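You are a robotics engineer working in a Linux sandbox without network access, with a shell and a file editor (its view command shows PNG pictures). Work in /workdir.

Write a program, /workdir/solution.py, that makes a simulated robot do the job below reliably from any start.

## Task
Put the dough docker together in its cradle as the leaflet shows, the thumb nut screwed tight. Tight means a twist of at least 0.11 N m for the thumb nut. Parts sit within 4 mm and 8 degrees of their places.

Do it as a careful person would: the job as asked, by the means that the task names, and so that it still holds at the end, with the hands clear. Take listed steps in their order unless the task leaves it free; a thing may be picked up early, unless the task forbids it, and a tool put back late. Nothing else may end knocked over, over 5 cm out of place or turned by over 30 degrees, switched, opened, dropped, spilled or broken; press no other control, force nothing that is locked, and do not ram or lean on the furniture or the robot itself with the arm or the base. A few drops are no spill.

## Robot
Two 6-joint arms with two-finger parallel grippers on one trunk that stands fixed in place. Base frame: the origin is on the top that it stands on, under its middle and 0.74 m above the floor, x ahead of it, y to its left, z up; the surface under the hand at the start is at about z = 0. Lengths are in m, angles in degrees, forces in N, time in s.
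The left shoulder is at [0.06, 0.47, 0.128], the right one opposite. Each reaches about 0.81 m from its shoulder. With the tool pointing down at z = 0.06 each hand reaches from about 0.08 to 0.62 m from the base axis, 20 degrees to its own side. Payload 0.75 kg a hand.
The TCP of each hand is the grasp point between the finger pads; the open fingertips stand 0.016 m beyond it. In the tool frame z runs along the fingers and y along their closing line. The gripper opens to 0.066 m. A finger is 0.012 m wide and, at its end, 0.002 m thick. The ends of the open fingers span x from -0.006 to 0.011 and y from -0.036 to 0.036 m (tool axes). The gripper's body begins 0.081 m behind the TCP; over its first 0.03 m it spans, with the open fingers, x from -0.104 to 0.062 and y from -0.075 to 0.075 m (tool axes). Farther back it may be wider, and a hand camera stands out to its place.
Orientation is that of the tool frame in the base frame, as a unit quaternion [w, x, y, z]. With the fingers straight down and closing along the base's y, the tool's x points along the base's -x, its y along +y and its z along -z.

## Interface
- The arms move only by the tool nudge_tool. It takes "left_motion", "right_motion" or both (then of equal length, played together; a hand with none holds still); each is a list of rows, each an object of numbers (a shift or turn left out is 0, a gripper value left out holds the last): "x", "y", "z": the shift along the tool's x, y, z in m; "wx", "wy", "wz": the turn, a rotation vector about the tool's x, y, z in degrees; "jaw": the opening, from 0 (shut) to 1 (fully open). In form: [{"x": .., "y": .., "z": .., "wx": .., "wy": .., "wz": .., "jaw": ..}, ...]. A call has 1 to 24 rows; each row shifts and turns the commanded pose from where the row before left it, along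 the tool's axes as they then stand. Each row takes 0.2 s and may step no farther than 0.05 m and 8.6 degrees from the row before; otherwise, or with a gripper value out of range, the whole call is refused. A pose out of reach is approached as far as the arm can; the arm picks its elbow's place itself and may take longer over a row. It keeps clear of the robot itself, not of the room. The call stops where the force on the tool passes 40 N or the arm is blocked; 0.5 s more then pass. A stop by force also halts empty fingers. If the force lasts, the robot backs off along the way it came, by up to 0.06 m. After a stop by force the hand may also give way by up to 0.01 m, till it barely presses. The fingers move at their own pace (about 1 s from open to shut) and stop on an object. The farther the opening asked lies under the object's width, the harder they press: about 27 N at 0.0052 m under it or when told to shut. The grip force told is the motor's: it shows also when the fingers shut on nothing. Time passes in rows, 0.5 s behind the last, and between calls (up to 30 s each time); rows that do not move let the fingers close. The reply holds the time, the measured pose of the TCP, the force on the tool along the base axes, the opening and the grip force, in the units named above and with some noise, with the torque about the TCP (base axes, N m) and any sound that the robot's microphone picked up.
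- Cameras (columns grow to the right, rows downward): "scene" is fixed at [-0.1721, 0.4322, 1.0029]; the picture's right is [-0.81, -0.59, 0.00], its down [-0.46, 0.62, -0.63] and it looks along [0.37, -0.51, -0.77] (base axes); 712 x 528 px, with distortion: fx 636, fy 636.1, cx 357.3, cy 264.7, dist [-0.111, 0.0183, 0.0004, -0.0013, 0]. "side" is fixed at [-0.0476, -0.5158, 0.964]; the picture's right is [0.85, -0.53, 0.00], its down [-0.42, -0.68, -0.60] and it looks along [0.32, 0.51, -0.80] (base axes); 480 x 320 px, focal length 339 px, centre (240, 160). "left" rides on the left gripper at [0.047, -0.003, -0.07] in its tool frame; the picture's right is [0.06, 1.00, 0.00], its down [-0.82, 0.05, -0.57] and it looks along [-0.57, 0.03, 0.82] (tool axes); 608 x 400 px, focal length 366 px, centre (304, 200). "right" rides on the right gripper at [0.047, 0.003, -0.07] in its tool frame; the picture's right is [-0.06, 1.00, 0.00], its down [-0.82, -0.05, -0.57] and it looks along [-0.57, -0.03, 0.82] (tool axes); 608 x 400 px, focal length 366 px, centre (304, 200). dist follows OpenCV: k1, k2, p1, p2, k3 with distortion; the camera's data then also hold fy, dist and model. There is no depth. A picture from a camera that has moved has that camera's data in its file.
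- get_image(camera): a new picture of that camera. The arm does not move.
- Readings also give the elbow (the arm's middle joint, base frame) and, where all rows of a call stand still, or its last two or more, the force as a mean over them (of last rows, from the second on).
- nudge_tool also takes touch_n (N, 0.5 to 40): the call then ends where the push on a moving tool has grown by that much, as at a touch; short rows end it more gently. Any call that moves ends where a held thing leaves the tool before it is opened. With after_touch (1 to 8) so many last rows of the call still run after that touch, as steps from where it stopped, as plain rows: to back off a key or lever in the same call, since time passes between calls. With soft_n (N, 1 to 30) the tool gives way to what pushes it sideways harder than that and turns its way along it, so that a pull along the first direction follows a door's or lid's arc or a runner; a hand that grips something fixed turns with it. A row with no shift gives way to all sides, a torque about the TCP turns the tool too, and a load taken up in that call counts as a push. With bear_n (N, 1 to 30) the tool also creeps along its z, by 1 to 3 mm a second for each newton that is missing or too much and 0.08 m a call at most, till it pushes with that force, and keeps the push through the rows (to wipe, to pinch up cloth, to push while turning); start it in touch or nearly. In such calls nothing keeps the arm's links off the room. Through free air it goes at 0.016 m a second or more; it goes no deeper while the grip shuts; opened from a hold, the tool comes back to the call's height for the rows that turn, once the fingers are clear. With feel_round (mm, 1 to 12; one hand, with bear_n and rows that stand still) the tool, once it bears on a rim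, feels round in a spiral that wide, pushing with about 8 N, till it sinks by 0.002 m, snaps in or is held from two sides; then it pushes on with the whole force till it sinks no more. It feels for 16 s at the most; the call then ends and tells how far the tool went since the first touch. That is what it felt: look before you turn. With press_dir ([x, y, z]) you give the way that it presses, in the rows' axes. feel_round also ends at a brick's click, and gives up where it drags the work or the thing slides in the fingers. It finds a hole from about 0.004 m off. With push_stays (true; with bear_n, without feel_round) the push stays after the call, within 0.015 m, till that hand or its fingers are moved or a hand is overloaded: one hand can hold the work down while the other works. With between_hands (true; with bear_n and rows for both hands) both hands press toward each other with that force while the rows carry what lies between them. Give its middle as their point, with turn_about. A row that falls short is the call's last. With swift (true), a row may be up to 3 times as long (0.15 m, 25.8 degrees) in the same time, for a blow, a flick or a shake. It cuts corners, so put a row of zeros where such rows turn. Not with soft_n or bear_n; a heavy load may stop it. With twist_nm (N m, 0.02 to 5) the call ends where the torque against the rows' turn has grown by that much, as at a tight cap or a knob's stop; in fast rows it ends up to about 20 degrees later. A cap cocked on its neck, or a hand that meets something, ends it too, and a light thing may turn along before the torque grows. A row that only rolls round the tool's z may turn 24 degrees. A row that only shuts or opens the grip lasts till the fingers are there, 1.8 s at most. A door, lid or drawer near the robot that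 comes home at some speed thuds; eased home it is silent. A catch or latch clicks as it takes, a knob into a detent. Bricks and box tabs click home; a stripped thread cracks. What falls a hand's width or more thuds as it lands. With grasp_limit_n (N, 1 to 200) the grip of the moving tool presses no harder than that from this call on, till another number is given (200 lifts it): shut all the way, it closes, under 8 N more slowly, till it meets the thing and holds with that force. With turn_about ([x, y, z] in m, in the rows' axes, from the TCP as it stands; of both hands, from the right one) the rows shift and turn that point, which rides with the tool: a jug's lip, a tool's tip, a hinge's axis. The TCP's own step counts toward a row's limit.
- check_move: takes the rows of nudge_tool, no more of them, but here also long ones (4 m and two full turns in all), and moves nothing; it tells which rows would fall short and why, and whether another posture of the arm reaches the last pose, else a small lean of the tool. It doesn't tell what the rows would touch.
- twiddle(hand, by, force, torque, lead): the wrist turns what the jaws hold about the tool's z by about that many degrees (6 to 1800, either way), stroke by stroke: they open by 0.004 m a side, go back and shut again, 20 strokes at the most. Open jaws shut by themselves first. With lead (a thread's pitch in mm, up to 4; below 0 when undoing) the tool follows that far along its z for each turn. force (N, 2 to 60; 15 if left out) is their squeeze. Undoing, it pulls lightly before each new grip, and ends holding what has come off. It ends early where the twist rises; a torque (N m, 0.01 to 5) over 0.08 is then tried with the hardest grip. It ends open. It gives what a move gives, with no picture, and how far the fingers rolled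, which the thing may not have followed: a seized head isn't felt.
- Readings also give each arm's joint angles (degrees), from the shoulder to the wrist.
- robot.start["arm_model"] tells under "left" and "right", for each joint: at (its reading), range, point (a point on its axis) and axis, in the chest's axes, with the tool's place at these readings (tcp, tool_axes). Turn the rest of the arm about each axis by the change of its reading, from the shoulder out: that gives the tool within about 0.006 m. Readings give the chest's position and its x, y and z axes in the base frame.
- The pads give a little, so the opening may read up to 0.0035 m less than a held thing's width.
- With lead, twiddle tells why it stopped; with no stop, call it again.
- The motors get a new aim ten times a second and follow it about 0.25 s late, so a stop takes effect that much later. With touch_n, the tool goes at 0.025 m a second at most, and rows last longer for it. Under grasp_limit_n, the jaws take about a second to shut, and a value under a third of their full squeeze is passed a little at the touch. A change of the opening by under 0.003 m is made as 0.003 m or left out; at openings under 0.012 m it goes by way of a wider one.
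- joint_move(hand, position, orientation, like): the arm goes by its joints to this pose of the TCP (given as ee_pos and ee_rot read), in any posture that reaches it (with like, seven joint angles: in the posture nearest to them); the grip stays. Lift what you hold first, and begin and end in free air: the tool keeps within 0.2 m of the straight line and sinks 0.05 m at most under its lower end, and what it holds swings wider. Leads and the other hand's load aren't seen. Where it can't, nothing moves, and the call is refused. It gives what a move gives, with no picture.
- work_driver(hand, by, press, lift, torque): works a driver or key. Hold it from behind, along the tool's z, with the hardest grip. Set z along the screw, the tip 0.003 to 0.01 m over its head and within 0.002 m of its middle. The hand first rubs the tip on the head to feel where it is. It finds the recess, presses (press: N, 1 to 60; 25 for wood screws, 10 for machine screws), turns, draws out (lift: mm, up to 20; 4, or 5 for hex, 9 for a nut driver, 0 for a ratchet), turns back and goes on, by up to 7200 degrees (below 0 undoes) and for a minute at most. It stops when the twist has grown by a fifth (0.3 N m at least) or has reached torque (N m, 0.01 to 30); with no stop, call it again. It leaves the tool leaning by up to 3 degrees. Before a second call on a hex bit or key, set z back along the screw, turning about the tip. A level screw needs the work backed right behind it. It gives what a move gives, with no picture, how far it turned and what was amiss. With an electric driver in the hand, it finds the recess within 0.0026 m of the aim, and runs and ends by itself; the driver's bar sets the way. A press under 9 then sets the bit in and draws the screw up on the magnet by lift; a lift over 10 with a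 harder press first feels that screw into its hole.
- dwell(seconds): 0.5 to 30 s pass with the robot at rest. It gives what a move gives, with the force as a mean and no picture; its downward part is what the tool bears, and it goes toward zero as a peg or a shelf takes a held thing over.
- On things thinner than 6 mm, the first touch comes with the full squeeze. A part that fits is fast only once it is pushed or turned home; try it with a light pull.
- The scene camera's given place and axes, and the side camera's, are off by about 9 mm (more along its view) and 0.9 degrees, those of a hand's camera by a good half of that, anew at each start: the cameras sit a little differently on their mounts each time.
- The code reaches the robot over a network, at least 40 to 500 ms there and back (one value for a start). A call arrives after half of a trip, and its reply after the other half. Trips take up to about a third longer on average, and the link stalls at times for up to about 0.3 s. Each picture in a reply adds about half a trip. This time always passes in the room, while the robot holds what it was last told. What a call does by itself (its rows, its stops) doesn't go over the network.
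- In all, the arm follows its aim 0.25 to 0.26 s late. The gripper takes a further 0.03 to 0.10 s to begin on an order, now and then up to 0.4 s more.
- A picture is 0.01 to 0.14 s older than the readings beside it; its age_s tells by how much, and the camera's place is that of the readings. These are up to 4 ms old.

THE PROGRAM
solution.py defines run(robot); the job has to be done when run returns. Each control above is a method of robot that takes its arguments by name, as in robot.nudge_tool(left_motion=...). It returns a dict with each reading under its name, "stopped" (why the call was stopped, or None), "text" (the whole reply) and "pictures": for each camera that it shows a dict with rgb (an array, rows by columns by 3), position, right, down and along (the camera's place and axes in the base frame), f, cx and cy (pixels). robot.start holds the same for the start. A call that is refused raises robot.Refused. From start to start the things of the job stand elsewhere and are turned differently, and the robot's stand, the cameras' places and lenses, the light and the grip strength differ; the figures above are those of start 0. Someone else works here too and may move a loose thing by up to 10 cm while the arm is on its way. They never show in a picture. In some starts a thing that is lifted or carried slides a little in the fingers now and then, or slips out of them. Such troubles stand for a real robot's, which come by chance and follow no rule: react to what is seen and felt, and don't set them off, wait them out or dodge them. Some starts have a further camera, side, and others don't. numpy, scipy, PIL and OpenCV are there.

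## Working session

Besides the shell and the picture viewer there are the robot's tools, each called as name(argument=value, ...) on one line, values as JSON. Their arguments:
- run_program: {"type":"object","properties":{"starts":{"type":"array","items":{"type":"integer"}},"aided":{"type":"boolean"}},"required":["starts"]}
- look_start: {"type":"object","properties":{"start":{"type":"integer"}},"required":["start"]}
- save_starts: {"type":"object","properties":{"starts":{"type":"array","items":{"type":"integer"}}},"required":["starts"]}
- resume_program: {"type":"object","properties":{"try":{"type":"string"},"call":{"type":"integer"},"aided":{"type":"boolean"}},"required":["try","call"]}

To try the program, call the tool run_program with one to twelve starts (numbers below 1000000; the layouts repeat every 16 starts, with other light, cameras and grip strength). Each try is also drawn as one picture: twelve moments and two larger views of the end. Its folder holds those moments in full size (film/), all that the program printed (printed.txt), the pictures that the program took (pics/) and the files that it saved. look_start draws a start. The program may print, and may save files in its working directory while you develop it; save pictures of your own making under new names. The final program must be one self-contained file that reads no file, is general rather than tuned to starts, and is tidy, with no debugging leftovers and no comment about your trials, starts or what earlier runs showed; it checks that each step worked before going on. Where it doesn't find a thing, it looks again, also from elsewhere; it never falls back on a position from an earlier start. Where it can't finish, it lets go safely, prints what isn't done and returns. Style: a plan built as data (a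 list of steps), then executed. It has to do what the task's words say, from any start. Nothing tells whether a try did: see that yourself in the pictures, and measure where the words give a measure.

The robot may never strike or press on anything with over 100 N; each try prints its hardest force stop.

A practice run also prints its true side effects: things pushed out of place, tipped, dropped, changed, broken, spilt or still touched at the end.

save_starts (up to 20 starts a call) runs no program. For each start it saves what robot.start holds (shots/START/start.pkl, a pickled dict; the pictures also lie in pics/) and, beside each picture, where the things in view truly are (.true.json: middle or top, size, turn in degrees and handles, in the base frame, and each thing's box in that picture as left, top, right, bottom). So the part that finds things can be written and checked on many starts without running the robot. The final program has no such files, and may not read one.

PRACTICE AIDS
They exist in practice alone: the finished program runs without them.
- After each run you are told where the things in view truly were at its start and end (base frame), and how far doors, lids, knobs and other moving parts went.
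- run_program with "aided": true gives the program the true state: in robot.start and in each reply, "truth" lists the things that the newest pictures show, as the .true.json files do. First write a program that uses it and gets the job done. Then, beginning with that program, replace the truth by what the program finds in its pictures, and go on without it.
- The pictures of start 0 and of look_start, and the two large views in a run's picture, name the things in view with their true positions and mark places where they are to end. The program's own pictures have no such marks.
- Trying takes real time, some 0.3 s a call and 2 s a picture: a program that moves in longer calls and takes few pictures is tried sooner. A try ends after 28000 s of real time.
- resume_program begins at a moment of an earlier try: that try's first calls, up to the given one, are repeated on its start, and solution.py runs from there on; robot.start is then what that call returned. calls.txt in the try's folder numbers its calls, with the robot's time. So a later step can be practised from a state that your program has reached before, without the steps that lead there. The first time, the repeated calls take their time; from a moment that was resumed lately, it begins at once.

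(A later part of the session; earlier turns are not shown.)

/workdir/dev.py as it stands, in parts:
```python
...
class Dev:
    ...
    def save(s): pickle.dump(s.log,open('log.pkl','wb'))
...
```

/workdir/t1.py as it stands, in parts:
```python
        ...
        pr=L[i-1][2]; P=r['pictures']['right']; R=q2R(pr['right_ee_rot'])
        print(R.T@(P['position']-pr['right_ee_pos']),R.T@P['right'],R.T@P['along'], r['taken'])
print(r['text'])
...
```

View /workdir/v/m.png

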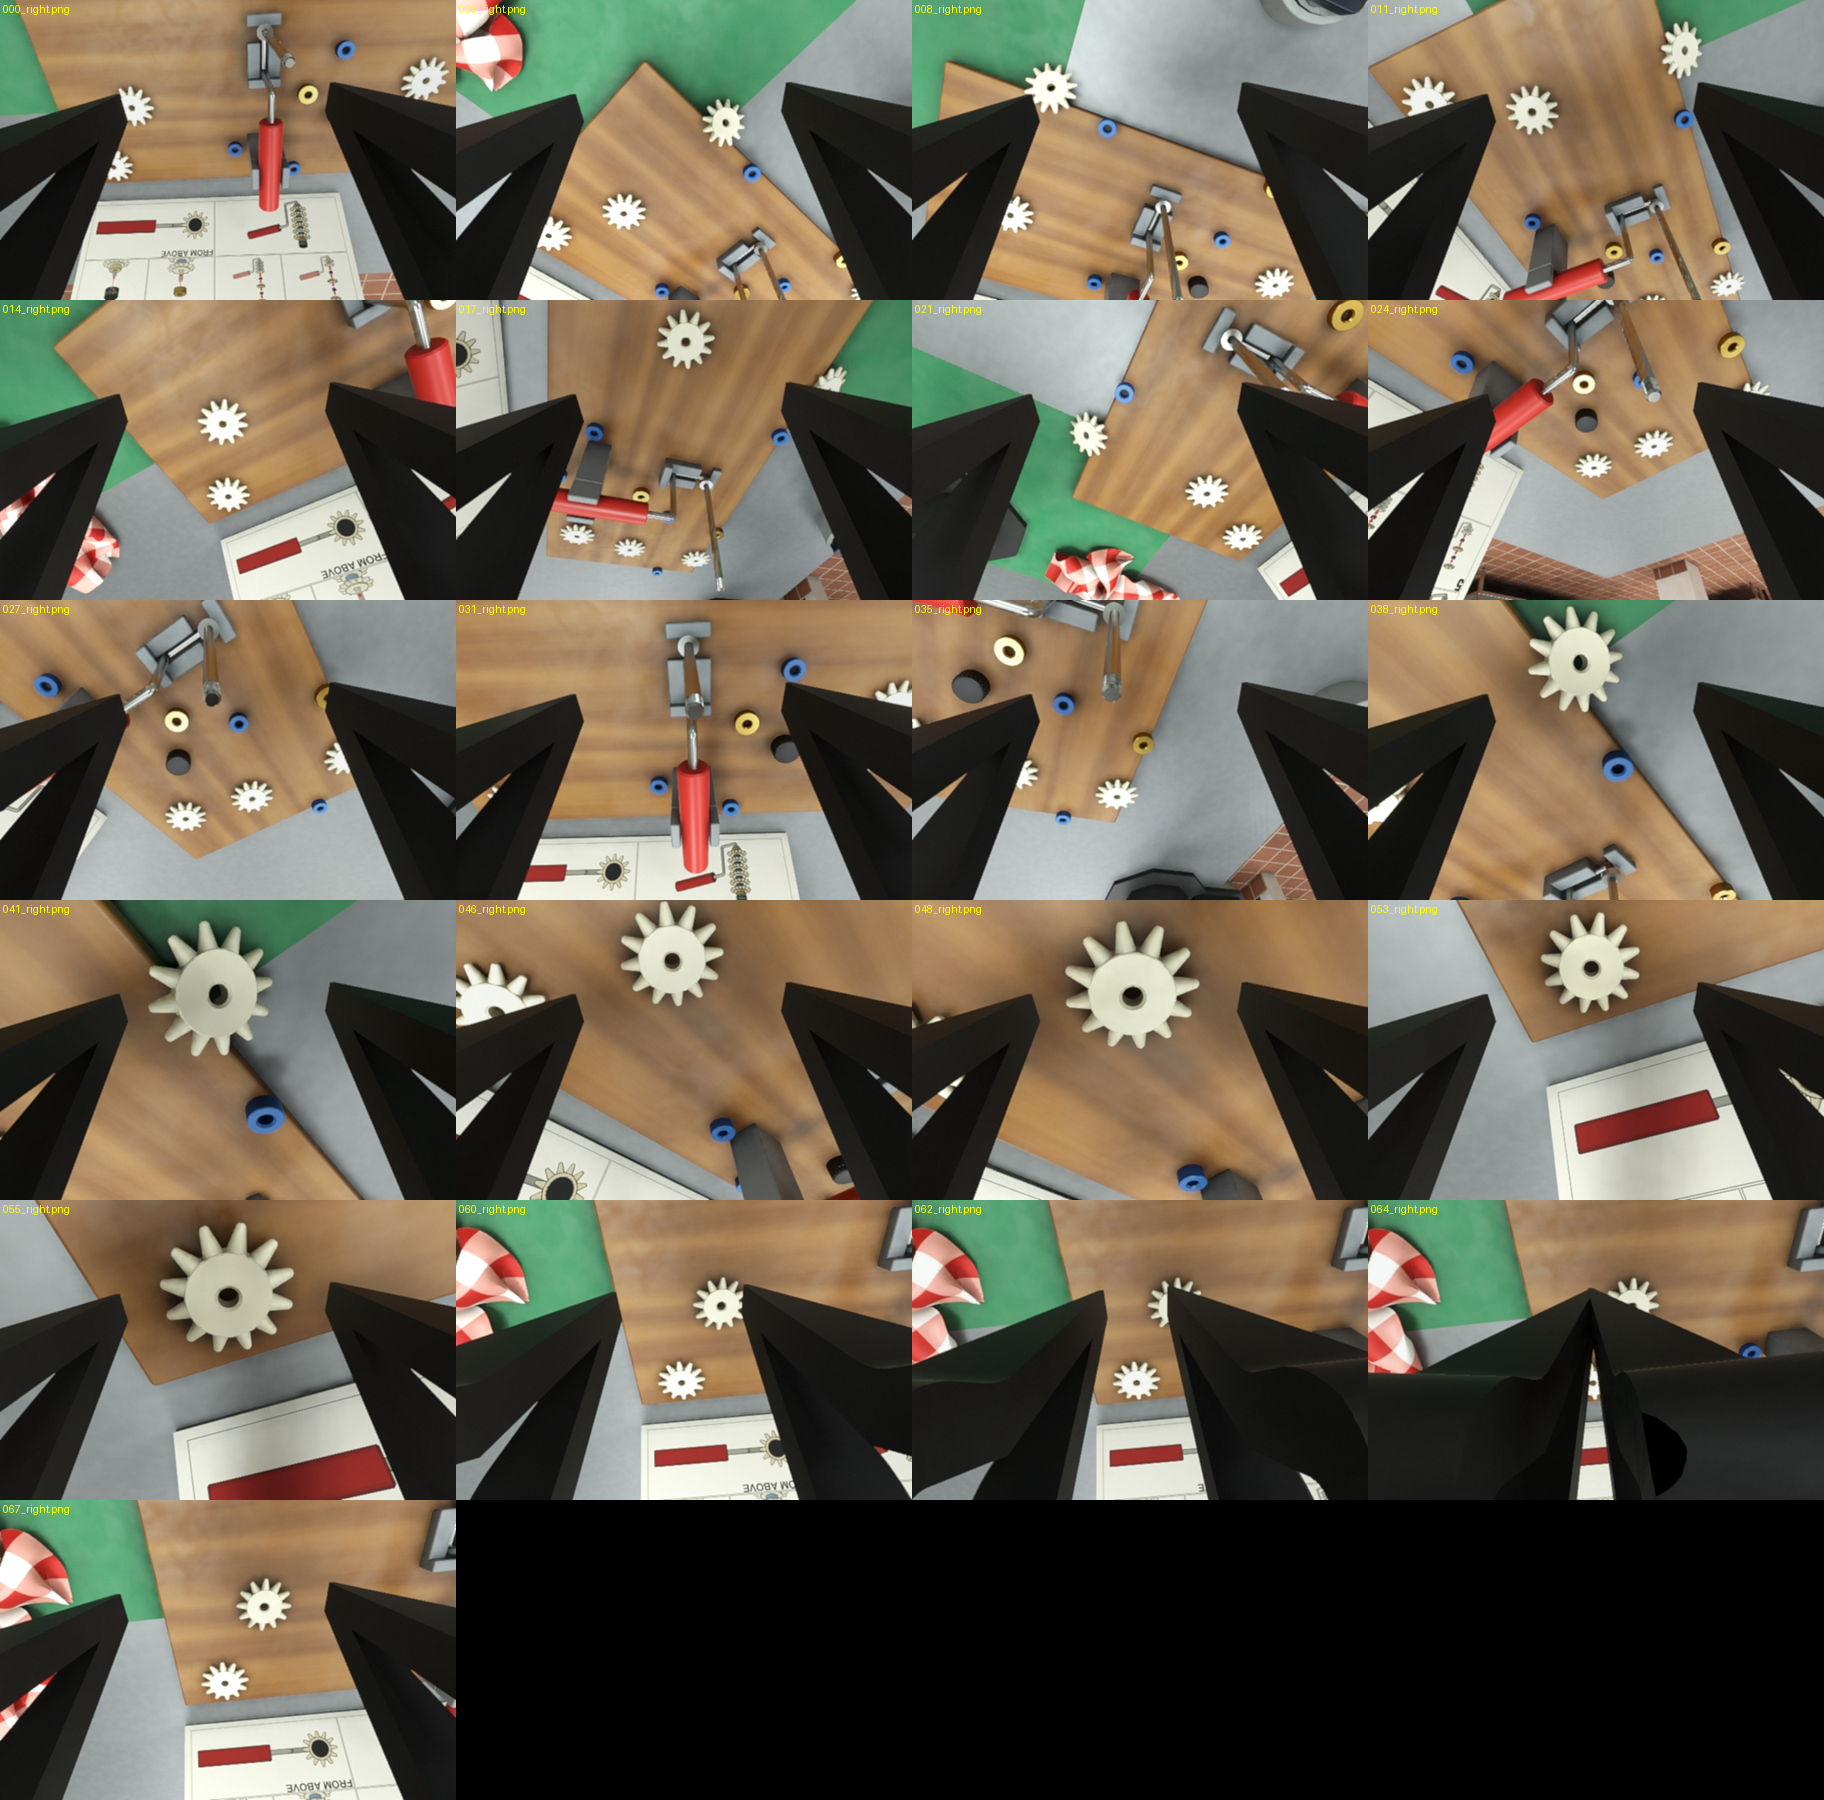

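```bash
cd /workdir; cat > t2.py <<'EOF'
import json,cv2,numpy as np,collections,glob
from PIL import Image
rows=collections.defaultdict(list)
for s in range(16):
    for cam in ('scene','side','left','right'):
        try: T=json.load(open(f'shots/{s}/pics/000_{cam}.true.json'))['things']
        except: continue
        im=np.array(Image.open(f'shots/{s}/pics/000_{cam}.png').convert('RGB'))
        for t in T:
            if t['name'] in('pin wheel','wheel spacer','end bush','thumb nut') and 'box' in t:
                l,tp,r,b=t['box']; c=((l+r)//2,(tp+b)//2); w=int(max(r-l,b-tp)*0.8)
                if c[0]-w<0 or c[1]-w<0 or c[0]+w>=im.shape[1] or c[1]+w>=im.shape[0]: continue
                rows[t['name']].append(cv2.resize(im[c[1]-w:c[1]+w,c[0]-w:c[0]+w],(56,56),interpolation=cv2.INTER_CUBIC))
out=[]
for k,v in rows.items():
    v=v[::max(1,len(v)//96)][:96]; v+= [np.zeros((56,56,3),np.uint8)]*(-len(v)%32)
    for i in range(0,len(v),32): out.append(np.hstack(v[i:i+32]))
Image.fromarray(np.vstack(out)).save('v/m.png')
EOF
python3 t2.py; python3 - <<'EOF'
from PIL import Image
import glob
a=Image.open('/workdir/runs/003_start0/pics/047_right.png').crop((250,60,370,180)).resize((480,480),Image.BICUBIC)
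b=Image.open('/workdir/runs/003_start0/pics/077_right.png').crop((250,50,370,170)).resize((480,480),Image.BICUBIC)
c=Image.open('/workdir/runs/003_start0/pics/057_right.png').crop((175,0,415,240)).resize((480,480),Image.BICUBIC)
d=Image.open('/workdir/runs/003_start0/pics/067_right.png').crop((245,50,405,210)).resize((480,480),Image.BICUBIC)
e=Image.open('/workdir/runs/003_start0/pics/031_right.png').crop((260,200,340,280)).resize((480,480),Image.BICUBIC)
f=Image.open('/workdir/runs/003_start0/pics/011_right.png').crop((200,0,360,160)).resize((480,480),Image.BICUBIC)
g=Image.open('/workdir/runs/003_start0/pics/021_right.png').crop((240,0,400,160)).resize((480,480),Image.BICUBIC)
h=Image.open('/workdir/runs/003_start0/pics/035_right.png').crop((210,30,430,250)).resize((480,480),Image.BICUBIC)
M=Image.new('RGB',(1920,960))
for i,x in enumerate((a,b,c,d,e,f,g,h)): M.paste(x,(i%4*480,i//4*480))
M.save('/workdir/v/m2.png')
EOF
```

```text
(no output)
```

View /workdir/v/m.png

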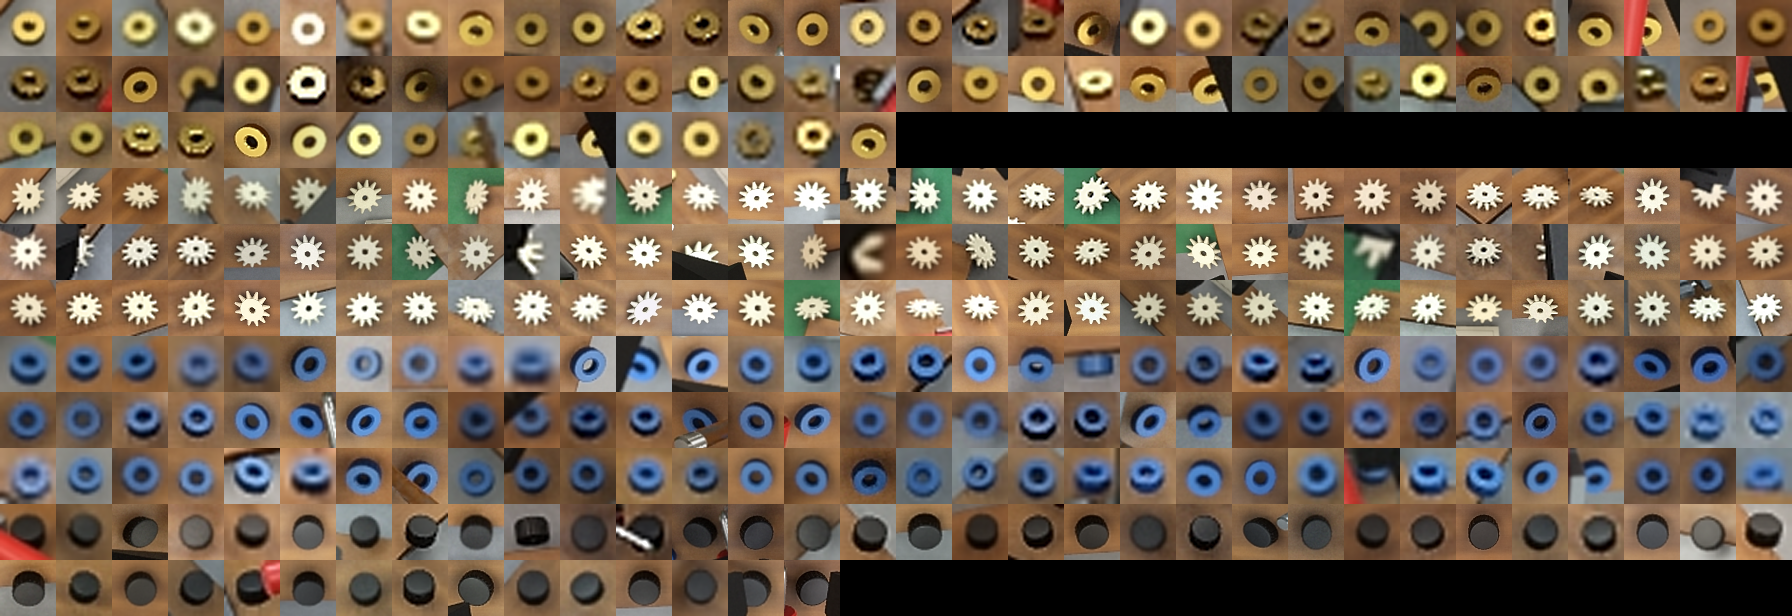

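View /workdir/v/m2.png

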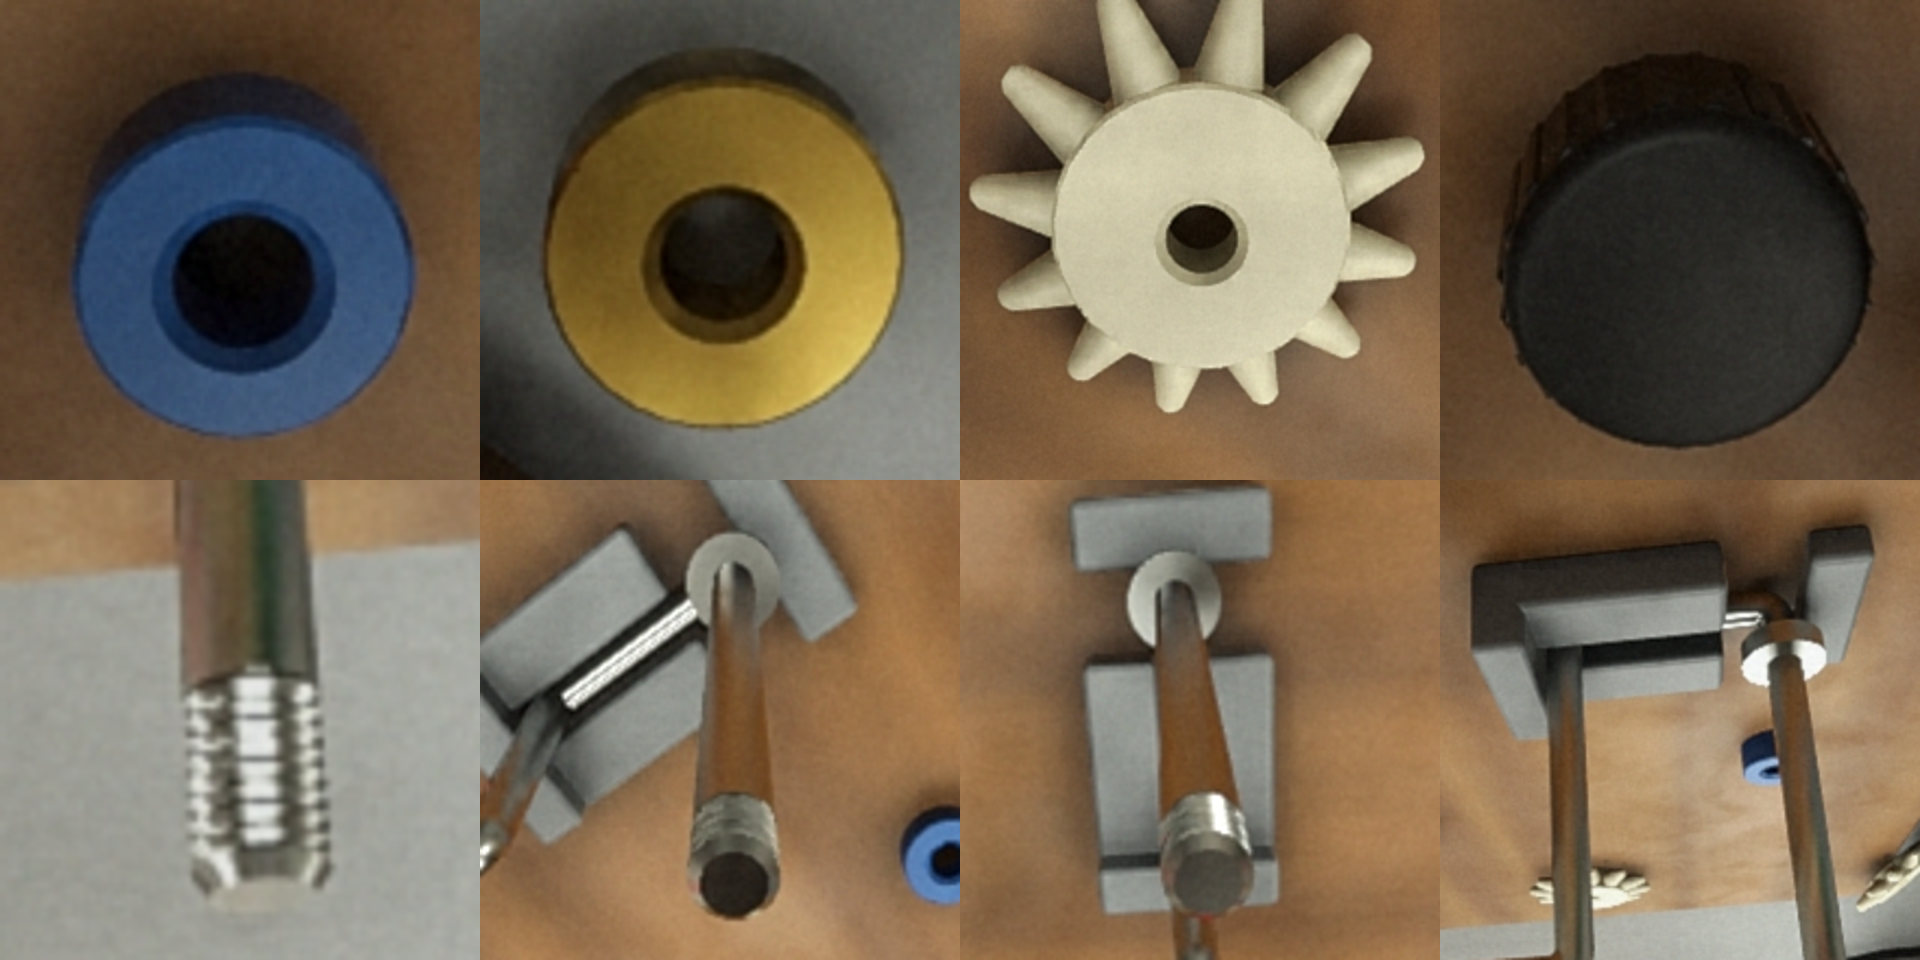

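```bash
cd /workdir; cat > t3.py <<'EOF'
import json,cv2,numpy as np,collections,glob
from PIL import Image
np.set_printoptions(precision=2,suppress=True,linewidth=160)
rows=collections.defaultdict(list)
W=[]
def wood(im):
    hsv=cv2.cvtColor(im,cv2.COLOR_RGB2HSV)
    m=(hsv[...,0]>=9)&(hsv[...,0]<=20)&(hsv[...,1]>80)&(hsv[...,2]>70)
    return np.median(im[m],0),m.mean()
for s in range(16):
    for cam in ('scene','side','left','right'):
        try: T=json.load(open(f'shots/{s}/pics/000_{cam}.true.json'))['things']
        except: continue
        im=np.array(Image.open(f'shots/{s}/pics/000_{cam}.png').convert('RGB'))
        B=[t['box'] for t in T if t['name'] in('pin wheel','wheel spacer','end bush') and 'box' in t]
        if len(B)<4: continue
        hull=cv2.convexHull(np.array([[(b[0]+b[2])//2,(b[1]+b[3])//2] for b in B]))
        m=np.zeros(im.shape[:2],np.uint8); cv2.fillConvexPoly(m,hull,1)
        px=im[(m>0)&(im.max(2)>70)].astype(float)
        w=np.median(px,0); W.append([*w,np.log(w[0]/w[1]),np.log(w[2]/w[1])])
        for t in T:
            if t['name'] in('pin wheel','wheel spacer','end bush','thumb nut') and 'box' in t and t['tilt'] in (0,180):
                l,tp,r,b=t['box']; c=np.array([(l+r)/2,(tp+b)/2]); 
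                if l<2 or tp<2 or r>im.shape[1]-3 or b>im.shape[0]-3: continue
                k={'pin wheel':.2,'wheel spacer':.33,'end bush':.3,'thumb nut':.15}[t['name']]
                a=np.arange(16)*np.pi/8
                P=np.round(c+np.c_[np.cos(a)*(r-l),np.sin(a)*(b-tp)]*k).astype(int)
                p=np.median(im[P[:,1],P[:,0]],0)+4
                n=p/(w+4)*[160,110,66]
                rows[t['name']].append([np.log(n[0]/n[1]),np.log(n[2]/n[1]),np.log(n[1]/110)])
print('wood',np.percentile(W,[0,10,50,90,100],axis=0))
for k,v in rows.items(): print(k,len(v),'\n',np.percentile(v,[0,5,25,50,75,95,100],axis=0).T)
EOF
python3 t3.py
```

```text
wood [[110.    84.    56.     0.2   -0.49]
 [127.7   94.7   67.     0.23  -0.43]
 [152.   114.    83.     0.27  -0.33]
 [172.   130.2   96.     0.35  -0.27]
 [192.   151.   110.     0.4   -0.24]]
end bush 81 
 [[ 0.08  0.14  0.24  0.28  0.31  0.4   0.95]
 [-1.81 -1.15 -0.9  -0.83 -0.74 -0.52 -0.23]
 [-1.63 -0.64  0.02  0.23  0.44  0.8   0.92]]
wheel spacer 209 
 [[-0.77 -0.49 -0.31 -0.24 -0.16  0.    0.19]
 [-0.28  0.05  0.14  0.18  0.25  0.41  0.57]
 [-1.18 -0.74 -0.33 -0.07  0.07  0.19  0.31]]
pin wheel 222 
 [[ 0.02  0.05  0.09  0.12  0.13  0.17  0.19]
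 [-0.38 -0.34 -0.29 -0.25 -0.21 -0.16 -0.13]
 [-0.95  0.55  0.69  0.75  0.81  0.91  0.95]]
thumb nut 45 
 [[ 0.04  0.05  0.07  0.1   0.12  0.14  0.2 ]
 [-0.29 -0.26 -0.22 -0.2  -0.16 -0.13 -0.12]
 [-0.96 -0.76 -0.58 -0.52 -0.43 -0.27 -0.12]]
```

```bash
cd /workdir; cat > vis.py <<'EOF'
import cv2, numpy as np
from scipy import ndimage
from scipy.spatial.transform import Rotation
UP=np.array([0.,0,1])
def unit(v): return v/np.linalg.norm(v,axis=-1,keepdims=True)
def rot(v): return Rotation.from_rotvec(v).as_matrix()
def basis(n):
    u=np.array([1.,0,0]) if abs(n[0])<0.9 else np.array([0,1.,0])
    u=unit(u-n*(u@n)); return np.column_stack([u,np.cross(n,u),n])
SHAPES={'bush':(0.012,0.005),'spacer':(0.010,0.005),'wheel':(0.028,0.005),'nut':(0.014,0.0085)}
HUB,MOUTH,BORE=0.018,0.0054,0.0042
PIN=[0.0195,0.0036,0.027,0.0017,0.028]
class View:
    def __init__(s,pic):
        s.rgb=np.asarray(pic['rgb']); s.eye=np.array(pic['position'],float)
        s.axes=Rotation.from_matrix(np.column_stack([pic['right'],pic['down'],pic['along']])).as_matrix()
        s.K=np.array([[pic['f'],0,pic['cx']-0.5],[0,pic.get('fy',pic['f']),pic['cy']-0.5],[0,0,1.]])
        s.dist=np.array(pic.get('dist',np.zeros(5)),float)
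        s.soft=cv2.GaussianBlur(s.rgb.astype(np.float32),(0,0),0.8)
        s.tone=np.log(s.soft+30)
        s.free=np.ones(s.rgb.shape[:2],bool)
    def project(s,P):
        c=(np.asarray(P)-s.eye)@s.axes; z=np.maximum(c[...,2],1e-3); x,y=c[...,0]/z,c[...,1]/z
        if s.dist.any():
            k1,k2,p1,p2,k3=s.dist; r=np.minimum(x*x+y*y,1.5); g=1+r*(k1+r*(k2+r*k3))
            x,y=x*g+2*p1*x*y+p2*(r+2*x*x),y*g+p1*(r+2*y*y)+2*p2*x*y
        return np.stack([x*s.K[0,0]+s.K[0,2],y*s.K[1,1]+s.K[1,2]],-1)
    def rays(s,uv):
        uv=np.asarray(uv,float); xy=cv2.undistortPoints(uv.reshape(-1,1,2),s.K,s.dist).reshape(uv.shape)
        return unit(np.concatenate([xy,np.ones(uv.shape[:-1]+(1,))],-1)@s.axes.T)
    def on_plane(s,uv,z):
        d=s.rays(uv); return s.eye+d*((z-s.eye[2])/np.minimum(d[...,2:],-1e-3))
    def scale(s,P): return s.K[0,0]/max((P-s.eye)@s.axes[:,2],1e-3)
    def sees(s,uv):
        h,w=s.free.shape; u,v=np.round(uv[...,0]).astype(int),np.round(uv[...,1]).astype(int)
        return (u>=1)&(u<w-1)&(v>=1)&(v<h-1)&s.free[v.clip(0,h-1),u.clip(0,w-1)]
    def sample(s,img,uv):
        return cv2.remap(img,uv.astype(np.float32),None,cv2.INTER_LINEAR,borderMode=cv2.BORDER_REPLICATE)
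def colours(v):
    c=np.log(v.soft+6); u=c[...,0]-c[...,1]; w=c[...,2]-c[...,1]; g=c[...,1]
    h,wd=g.shape; gy,gx=np.mgrid[2:h:6,2:wd:6]; P=v.on_plane(np.stack([gx,gy],-1),0.014)
    U,W,G=u[gy,gx],w[gy,gx],g[gy,gx]
    m=(P[...,0]>0.1)&(P[...,0]<0.55)&(abs(P[...,1])<0.45)&(U>0.12)&(U<0.55)&(W<-0.15)&(W>-0.8)&(G>3.9)&v.free[gy,gx]
    ref=np.array([np.median(U[m]),np.median(W[m]),np.median(G[m])]) if m.sum()>100 else np.array([0.28,-0.35,4.75])
    return u,w,g,ref
def masks(v):
    u,w,g,ref=colours(v)
    u=u-np.clip(ref[0]-0.28,-.08,.08); w=w-np.clip(ref[1]+0.35,-.08,.08); g=g-ref[2]
    top=v.soft[...,0]>245
    return {'spacer':(w-u>0.38)&(w>0.12)&(g>-1.8),
      'wheel':(g>0.3)&(u<0.14)&(u>-0.1)&(w<0.1)&(w>-0.28),
      'bush':((-w-1.3*u>0.2)&(u>-0.05)&(g>-1.2))|(top&(g>0.3)&(u<0.1)),
      'nut':(g<-0.25)&(abs(u)<0.16)&(abs(w)<0.2)}
def blobs(v,kinds=SHAPES):
    M=masks(v); out=[]
    for k in kinds:
        r,hh=SHAPES[k]
        n,lab,st,cen=cv2.connectedComponentsWithStats((M[k]&v.free).astype(np.uint8))
        for i in range(1,n):
            if st[i,4]<12: continue
            x,y,w,h=st[i,:4]; pts=np.argwhere(lab[y:y+h,x:x+w]==i)[:,::-1]+[x,y]
            hull=cv2.convexHull(pts); m=cv2.moments(hull)
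            if m['m00']<6: continue
            uv=np.array([m['m10'],m['m01']])/m['m00']; P=v.on_plane(uv,0.02)
            if not(0.03<P[0]<0.62 and abs(P[1])<0.55): continue
            ray=v.rays(hull[:,0].astype(float)); mid=v.rays(uv); Q=(ray/(ray@mid)[:,None]-mid)*np.linalg.norm(P-v.eye)@basis(mid)[:,:2]
            _,(a,b),_=cv2.minAreaRect(Q.astype(np.float32)); big=2*cv2.minEnclosingCircle(Q.astype(np.float32)*1000)[1]/1000
            if 0.65<big/(2*r)<1.45 and min(a,b)>0.006: out.append((k,P,uv,big/(2*r)))
    return out
def circle(r,z,n,phase=0.):
    a=np.arange(n)*2*np.pi/n+phase; e=np.column_stack([np.cos(a),np.sin(a),0*a])
    return e*r+[0,0,z],np.cross(UP,e),e
def outline(kind,eye):
    """points, tangents, group in the part's frame"""
    r,h=SHAPES[kind]; side=np.sign(eye[2]); parts=[]
    if kind=='wheel':
        _,_,e=circle(1,0,12); r0,w0,r1,w1,tip=PIN
        across=unit(np.cross(e,eye-e*r1))
        for sg in(1,-1):
            for f in (0.35,0.85):
                parts.append((e*(r0+f*(r1-r0))+sg*across*(w0+f*(w1-w0)),e*(r1-r0)+sg*across*(w1-w0),0))
        look=unit(eye-e*tip); out=unit(e-look*(e*look).sum(1,keepdims=True))
        parts.append((e*(tip-0.001)+out*0.001+unit(out-e*(out*e).sum(1,keepdims=True)+1e-9)*0.0007*np.abs((e*look).sum(1,keepdims=True)),across,0))
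        p,t,_=circle(HUB-0.0002,side*(h-0.0002),12,np.pi/12); parts.append((p,t,1))
    else:
        bevel=0.0006 if kind=='nut' else 0.0002
        p,t,e=circle(r-bevel,side*(h-bevel),36)
        near=((eye-p)*e).sum(1)>0
        parts.append((p[~near],t[~near],0)); parts.append((p[near],t[near],2 if kind=='nut' else 0))
        p,t,e=circle(r-bevel,-side*(h-bevel),36); near=(unit(eye-p)*e).sum(1)>0.2
        parts.append((p[near],t[near],0 if kind=='nut' else 1))
        flat=np.hypot(*eye[:2])
        if flat>0.4*abs(eye[2]) and flat>r:
            a=np.arctan2(eye[1],eye[0])+np.arccos(r/flat)*np.array([1,-1])
            p=np.array([[r*np.cos(b),r*np.sin(b),z*h] for b in a for z in(-.6,-.2,.2,.6)]); parts.append((p,np.tile(UP,(len(p),1)),0))
    if kind!='nut' and abs(eye[2])>0.3*np.linalg.norm(eye):
        p,t,_=circle(MOUTH,side*h,20); parts.append((p,t,2))
        p,t,_=circle(BORE,side*(h-0.0012),14); parts.append((p,t,3))
    return np.vstack([p for p,_,_ in parts]),np.vstack([t for _,t,_ in parts]),np.concatenate([np.full(len(p),g) for p,_,g in parts])
def edges(v,P,T,reach):
    uv=v.project(P); t=unit(v.project(P+unit(T)*2e-4)-uv+1e-9); nrm=np.column_stack([-t[:,1],t[:,0]])
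    s=np.arange(-np.ceil(2*reach)-3,np.ceil(2*reach)+4)*0.5
    line=uv[:,None]+nrm[:,None]*s[None,:,None]
    prof=sum(v.sample(v.tone,line+t[:,None]*k) for k in(-1,0,1))/3
    g=np.linalg.norm(prof[:,2:]-prof[:,:-2],axis=2); s=s[1:-1]
    peak=(g[:,1:-1]>=g[:,2:])&(g[:,1:-1]>=g[:,:-2])
    val=peak*np.minimum(g[:,1:-1],0.25+0.1*g[:,1:-1])*np.exp(-0.5*(s[1:-1]/reach)**2)
    j=val.argmax(1)+1; i=np.arange(len(uv)); a,b,c=g[i,j-1],g[i,j],g[i,j+1]
    off=s[j]+0.25*np.clip((a-c)/np.minimum(a-2*b+c,-1e-6),-1,1)
    seen=v.sees(uv)
    return uv,nrm,off,np.where(peak[i,j-1]&seen,b,0),seen
def fit(views,kind,c,R,height=None,normal=None,reaches=(4,3,2,1.5,1,1)):
    c=np.array(c,float)
    for reach in reaches:
        A,b,hits,seen_n,total=[],[],0,0,0
        for v in views:
            p,t,grp=outline(kind,(v.eye-c)@R); k=v.scale(c)
            keep=(grp<=1)|((grp==2)&(reach<=2)&(k>1500))|((grp==3)&(reach<=2)&(k>2500))
            P=p[keep]@R.T; uv,nrm,off,st,seen=edges(v,c+P,t[keep]@R.T,reach*max(1,k/3000) if reach>1 else 1)
            J=np.stack([((v.project(c+P+d*1e-4)-uv)*nrm).sum(1)*1e4 for d in np.eye(3)],1)
            w=np.sqrt(np.clip(st/0.1,0,1))*np.where(grp[keep]==1,0.5,1)/np.sqrt(1+(off/(0.5*reach))**2)
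            A.append(np.hstack([J,np.cross(P,J)])*w[:,None]); b.append(off*w)
            hits+=(np.clip(st/0.06,0,1)*np.exp(-0.5*(off/0.8)**2))[grp[keep]!=1].sum(); seen_n+=seen[grp[keep]!=1].sum(); total+=(grp[keep]!=1).sum()
        A.append(np.diag([100.,100,100,2,2,2])); b.append(np.zeros(6))
        if height is not None: A.append([[0,0,1/height[1],0,0,0]]); b.append([(height[0]-c[2])/height[1]])
        if normal is not None: A.append(np.hstack([np.zeros((2,3)),R[:,:2].T])/normal[1]); b.append(R[:,:2].T@np.cross(R[:,2],normal[0])/normal[1])
        x=np.linalg.lstsq(np.vstack(A),np.concatenate(b),rcond=None)[0]
        c=c+x[:3]; R=rot(x[3:])@R
    return c,R,hits/max(seen_n,0.6*total),seen_n/total
def fit_flat(v,kind,P,sz=0.004,sn=0.03):
    best=None
    for spin in ((0,10,20) if kind=='wheel' else (0,)):
        r=fit([v],kind,P,rot(UP*np.radians(spin)),(P[2],sz),(UP,sn))
        if best is None or r[2]>best[2]: best=r
    return best
def draw(img,v,kind,c,R,col=(255,0,255),s=1):
    p,t,g=outline(kind,(v.eye-c)@R)
    for q in v.project(c+p@R.T): 
        if abs(q).max()<5000: cv2.circle(img,tuple(np.round(((q+.5)*s-.5)*16).astype(int)),12,col,-1,cv2.LINE_AA,4)
EOF
cat > data.py <<'EOF'
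import pickle,numpy as np,glob
from vis import *
np.set_printoptions(precision=4,suppress=True,linewidth=170)
KIND={'pin wheel':'wheel','wheel spacer':'spacer','end bush':'bush','thumb nut':'nut'}
def load(run):
    L=pickle.load(open(run+'/log.pkl','rb')); out=[]; last=L[0][2]
    for n,k,r in L:
        if 'right_ee_pos' in r: last=r
        for cam,p in r.get('pictures',{}).items():
            out.append(dict(cam=cam,pic=p,read=last,truth=r.get('truth',[]),model=L[0][2]['arm_model']))
    return out
def fingers_dark(D,cam):
    ims=[d['pic']['rgb'] for d in D if d['cam']==cam and d['read'][cam+'_grip_width']>0.064]
    return np.percentile(np.array([cv2.GaussianBlur(i,(0,0),0.7).max(2) for i in ims]),85,axis=0)
EOF
cat > t4.py <<'EOF'
from data import *
import sys,time
from PIL import Image
D=load(sys.argv[1]); ims=[]
F={c:cv2.erode((fingers_dark(D,c)>70).astype(np.uint8),np.ones((5,5)))>0 for c in('left','right')}
t0=time.time()
for d in D[int(sys.argv[2])::int(sys.argv[3])][:9]:
    v=View(d['pic'])
    if d['cam'] in F: v.free=F[d['cam']]
    im=v.rgb.copy()
    for k,P,uv,sz in blobs(v):
        c,R,q,seen=fit_flat(v,k,P,0.01,0.06)
        draw(im,v,k,c,R)
        cv2.putText(im,f'{k[0]}{q:.2f}',(int(uv[0])+10,int(uv[1])),0,0.45,(0,255,255),1)
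    ims.append(cv2.resize(im,(608,400)) if im.shape[1]!=608 else im)
print(time.time()-t0)
Image.fromarray(np.vstack([np.hstack(ims[i:i+3]) for i in range(0,9,3)])).save('v/m.png')
EOF
python3 t4.py runs/004_start1 4 4
```

```text
0.6547024250030518
```

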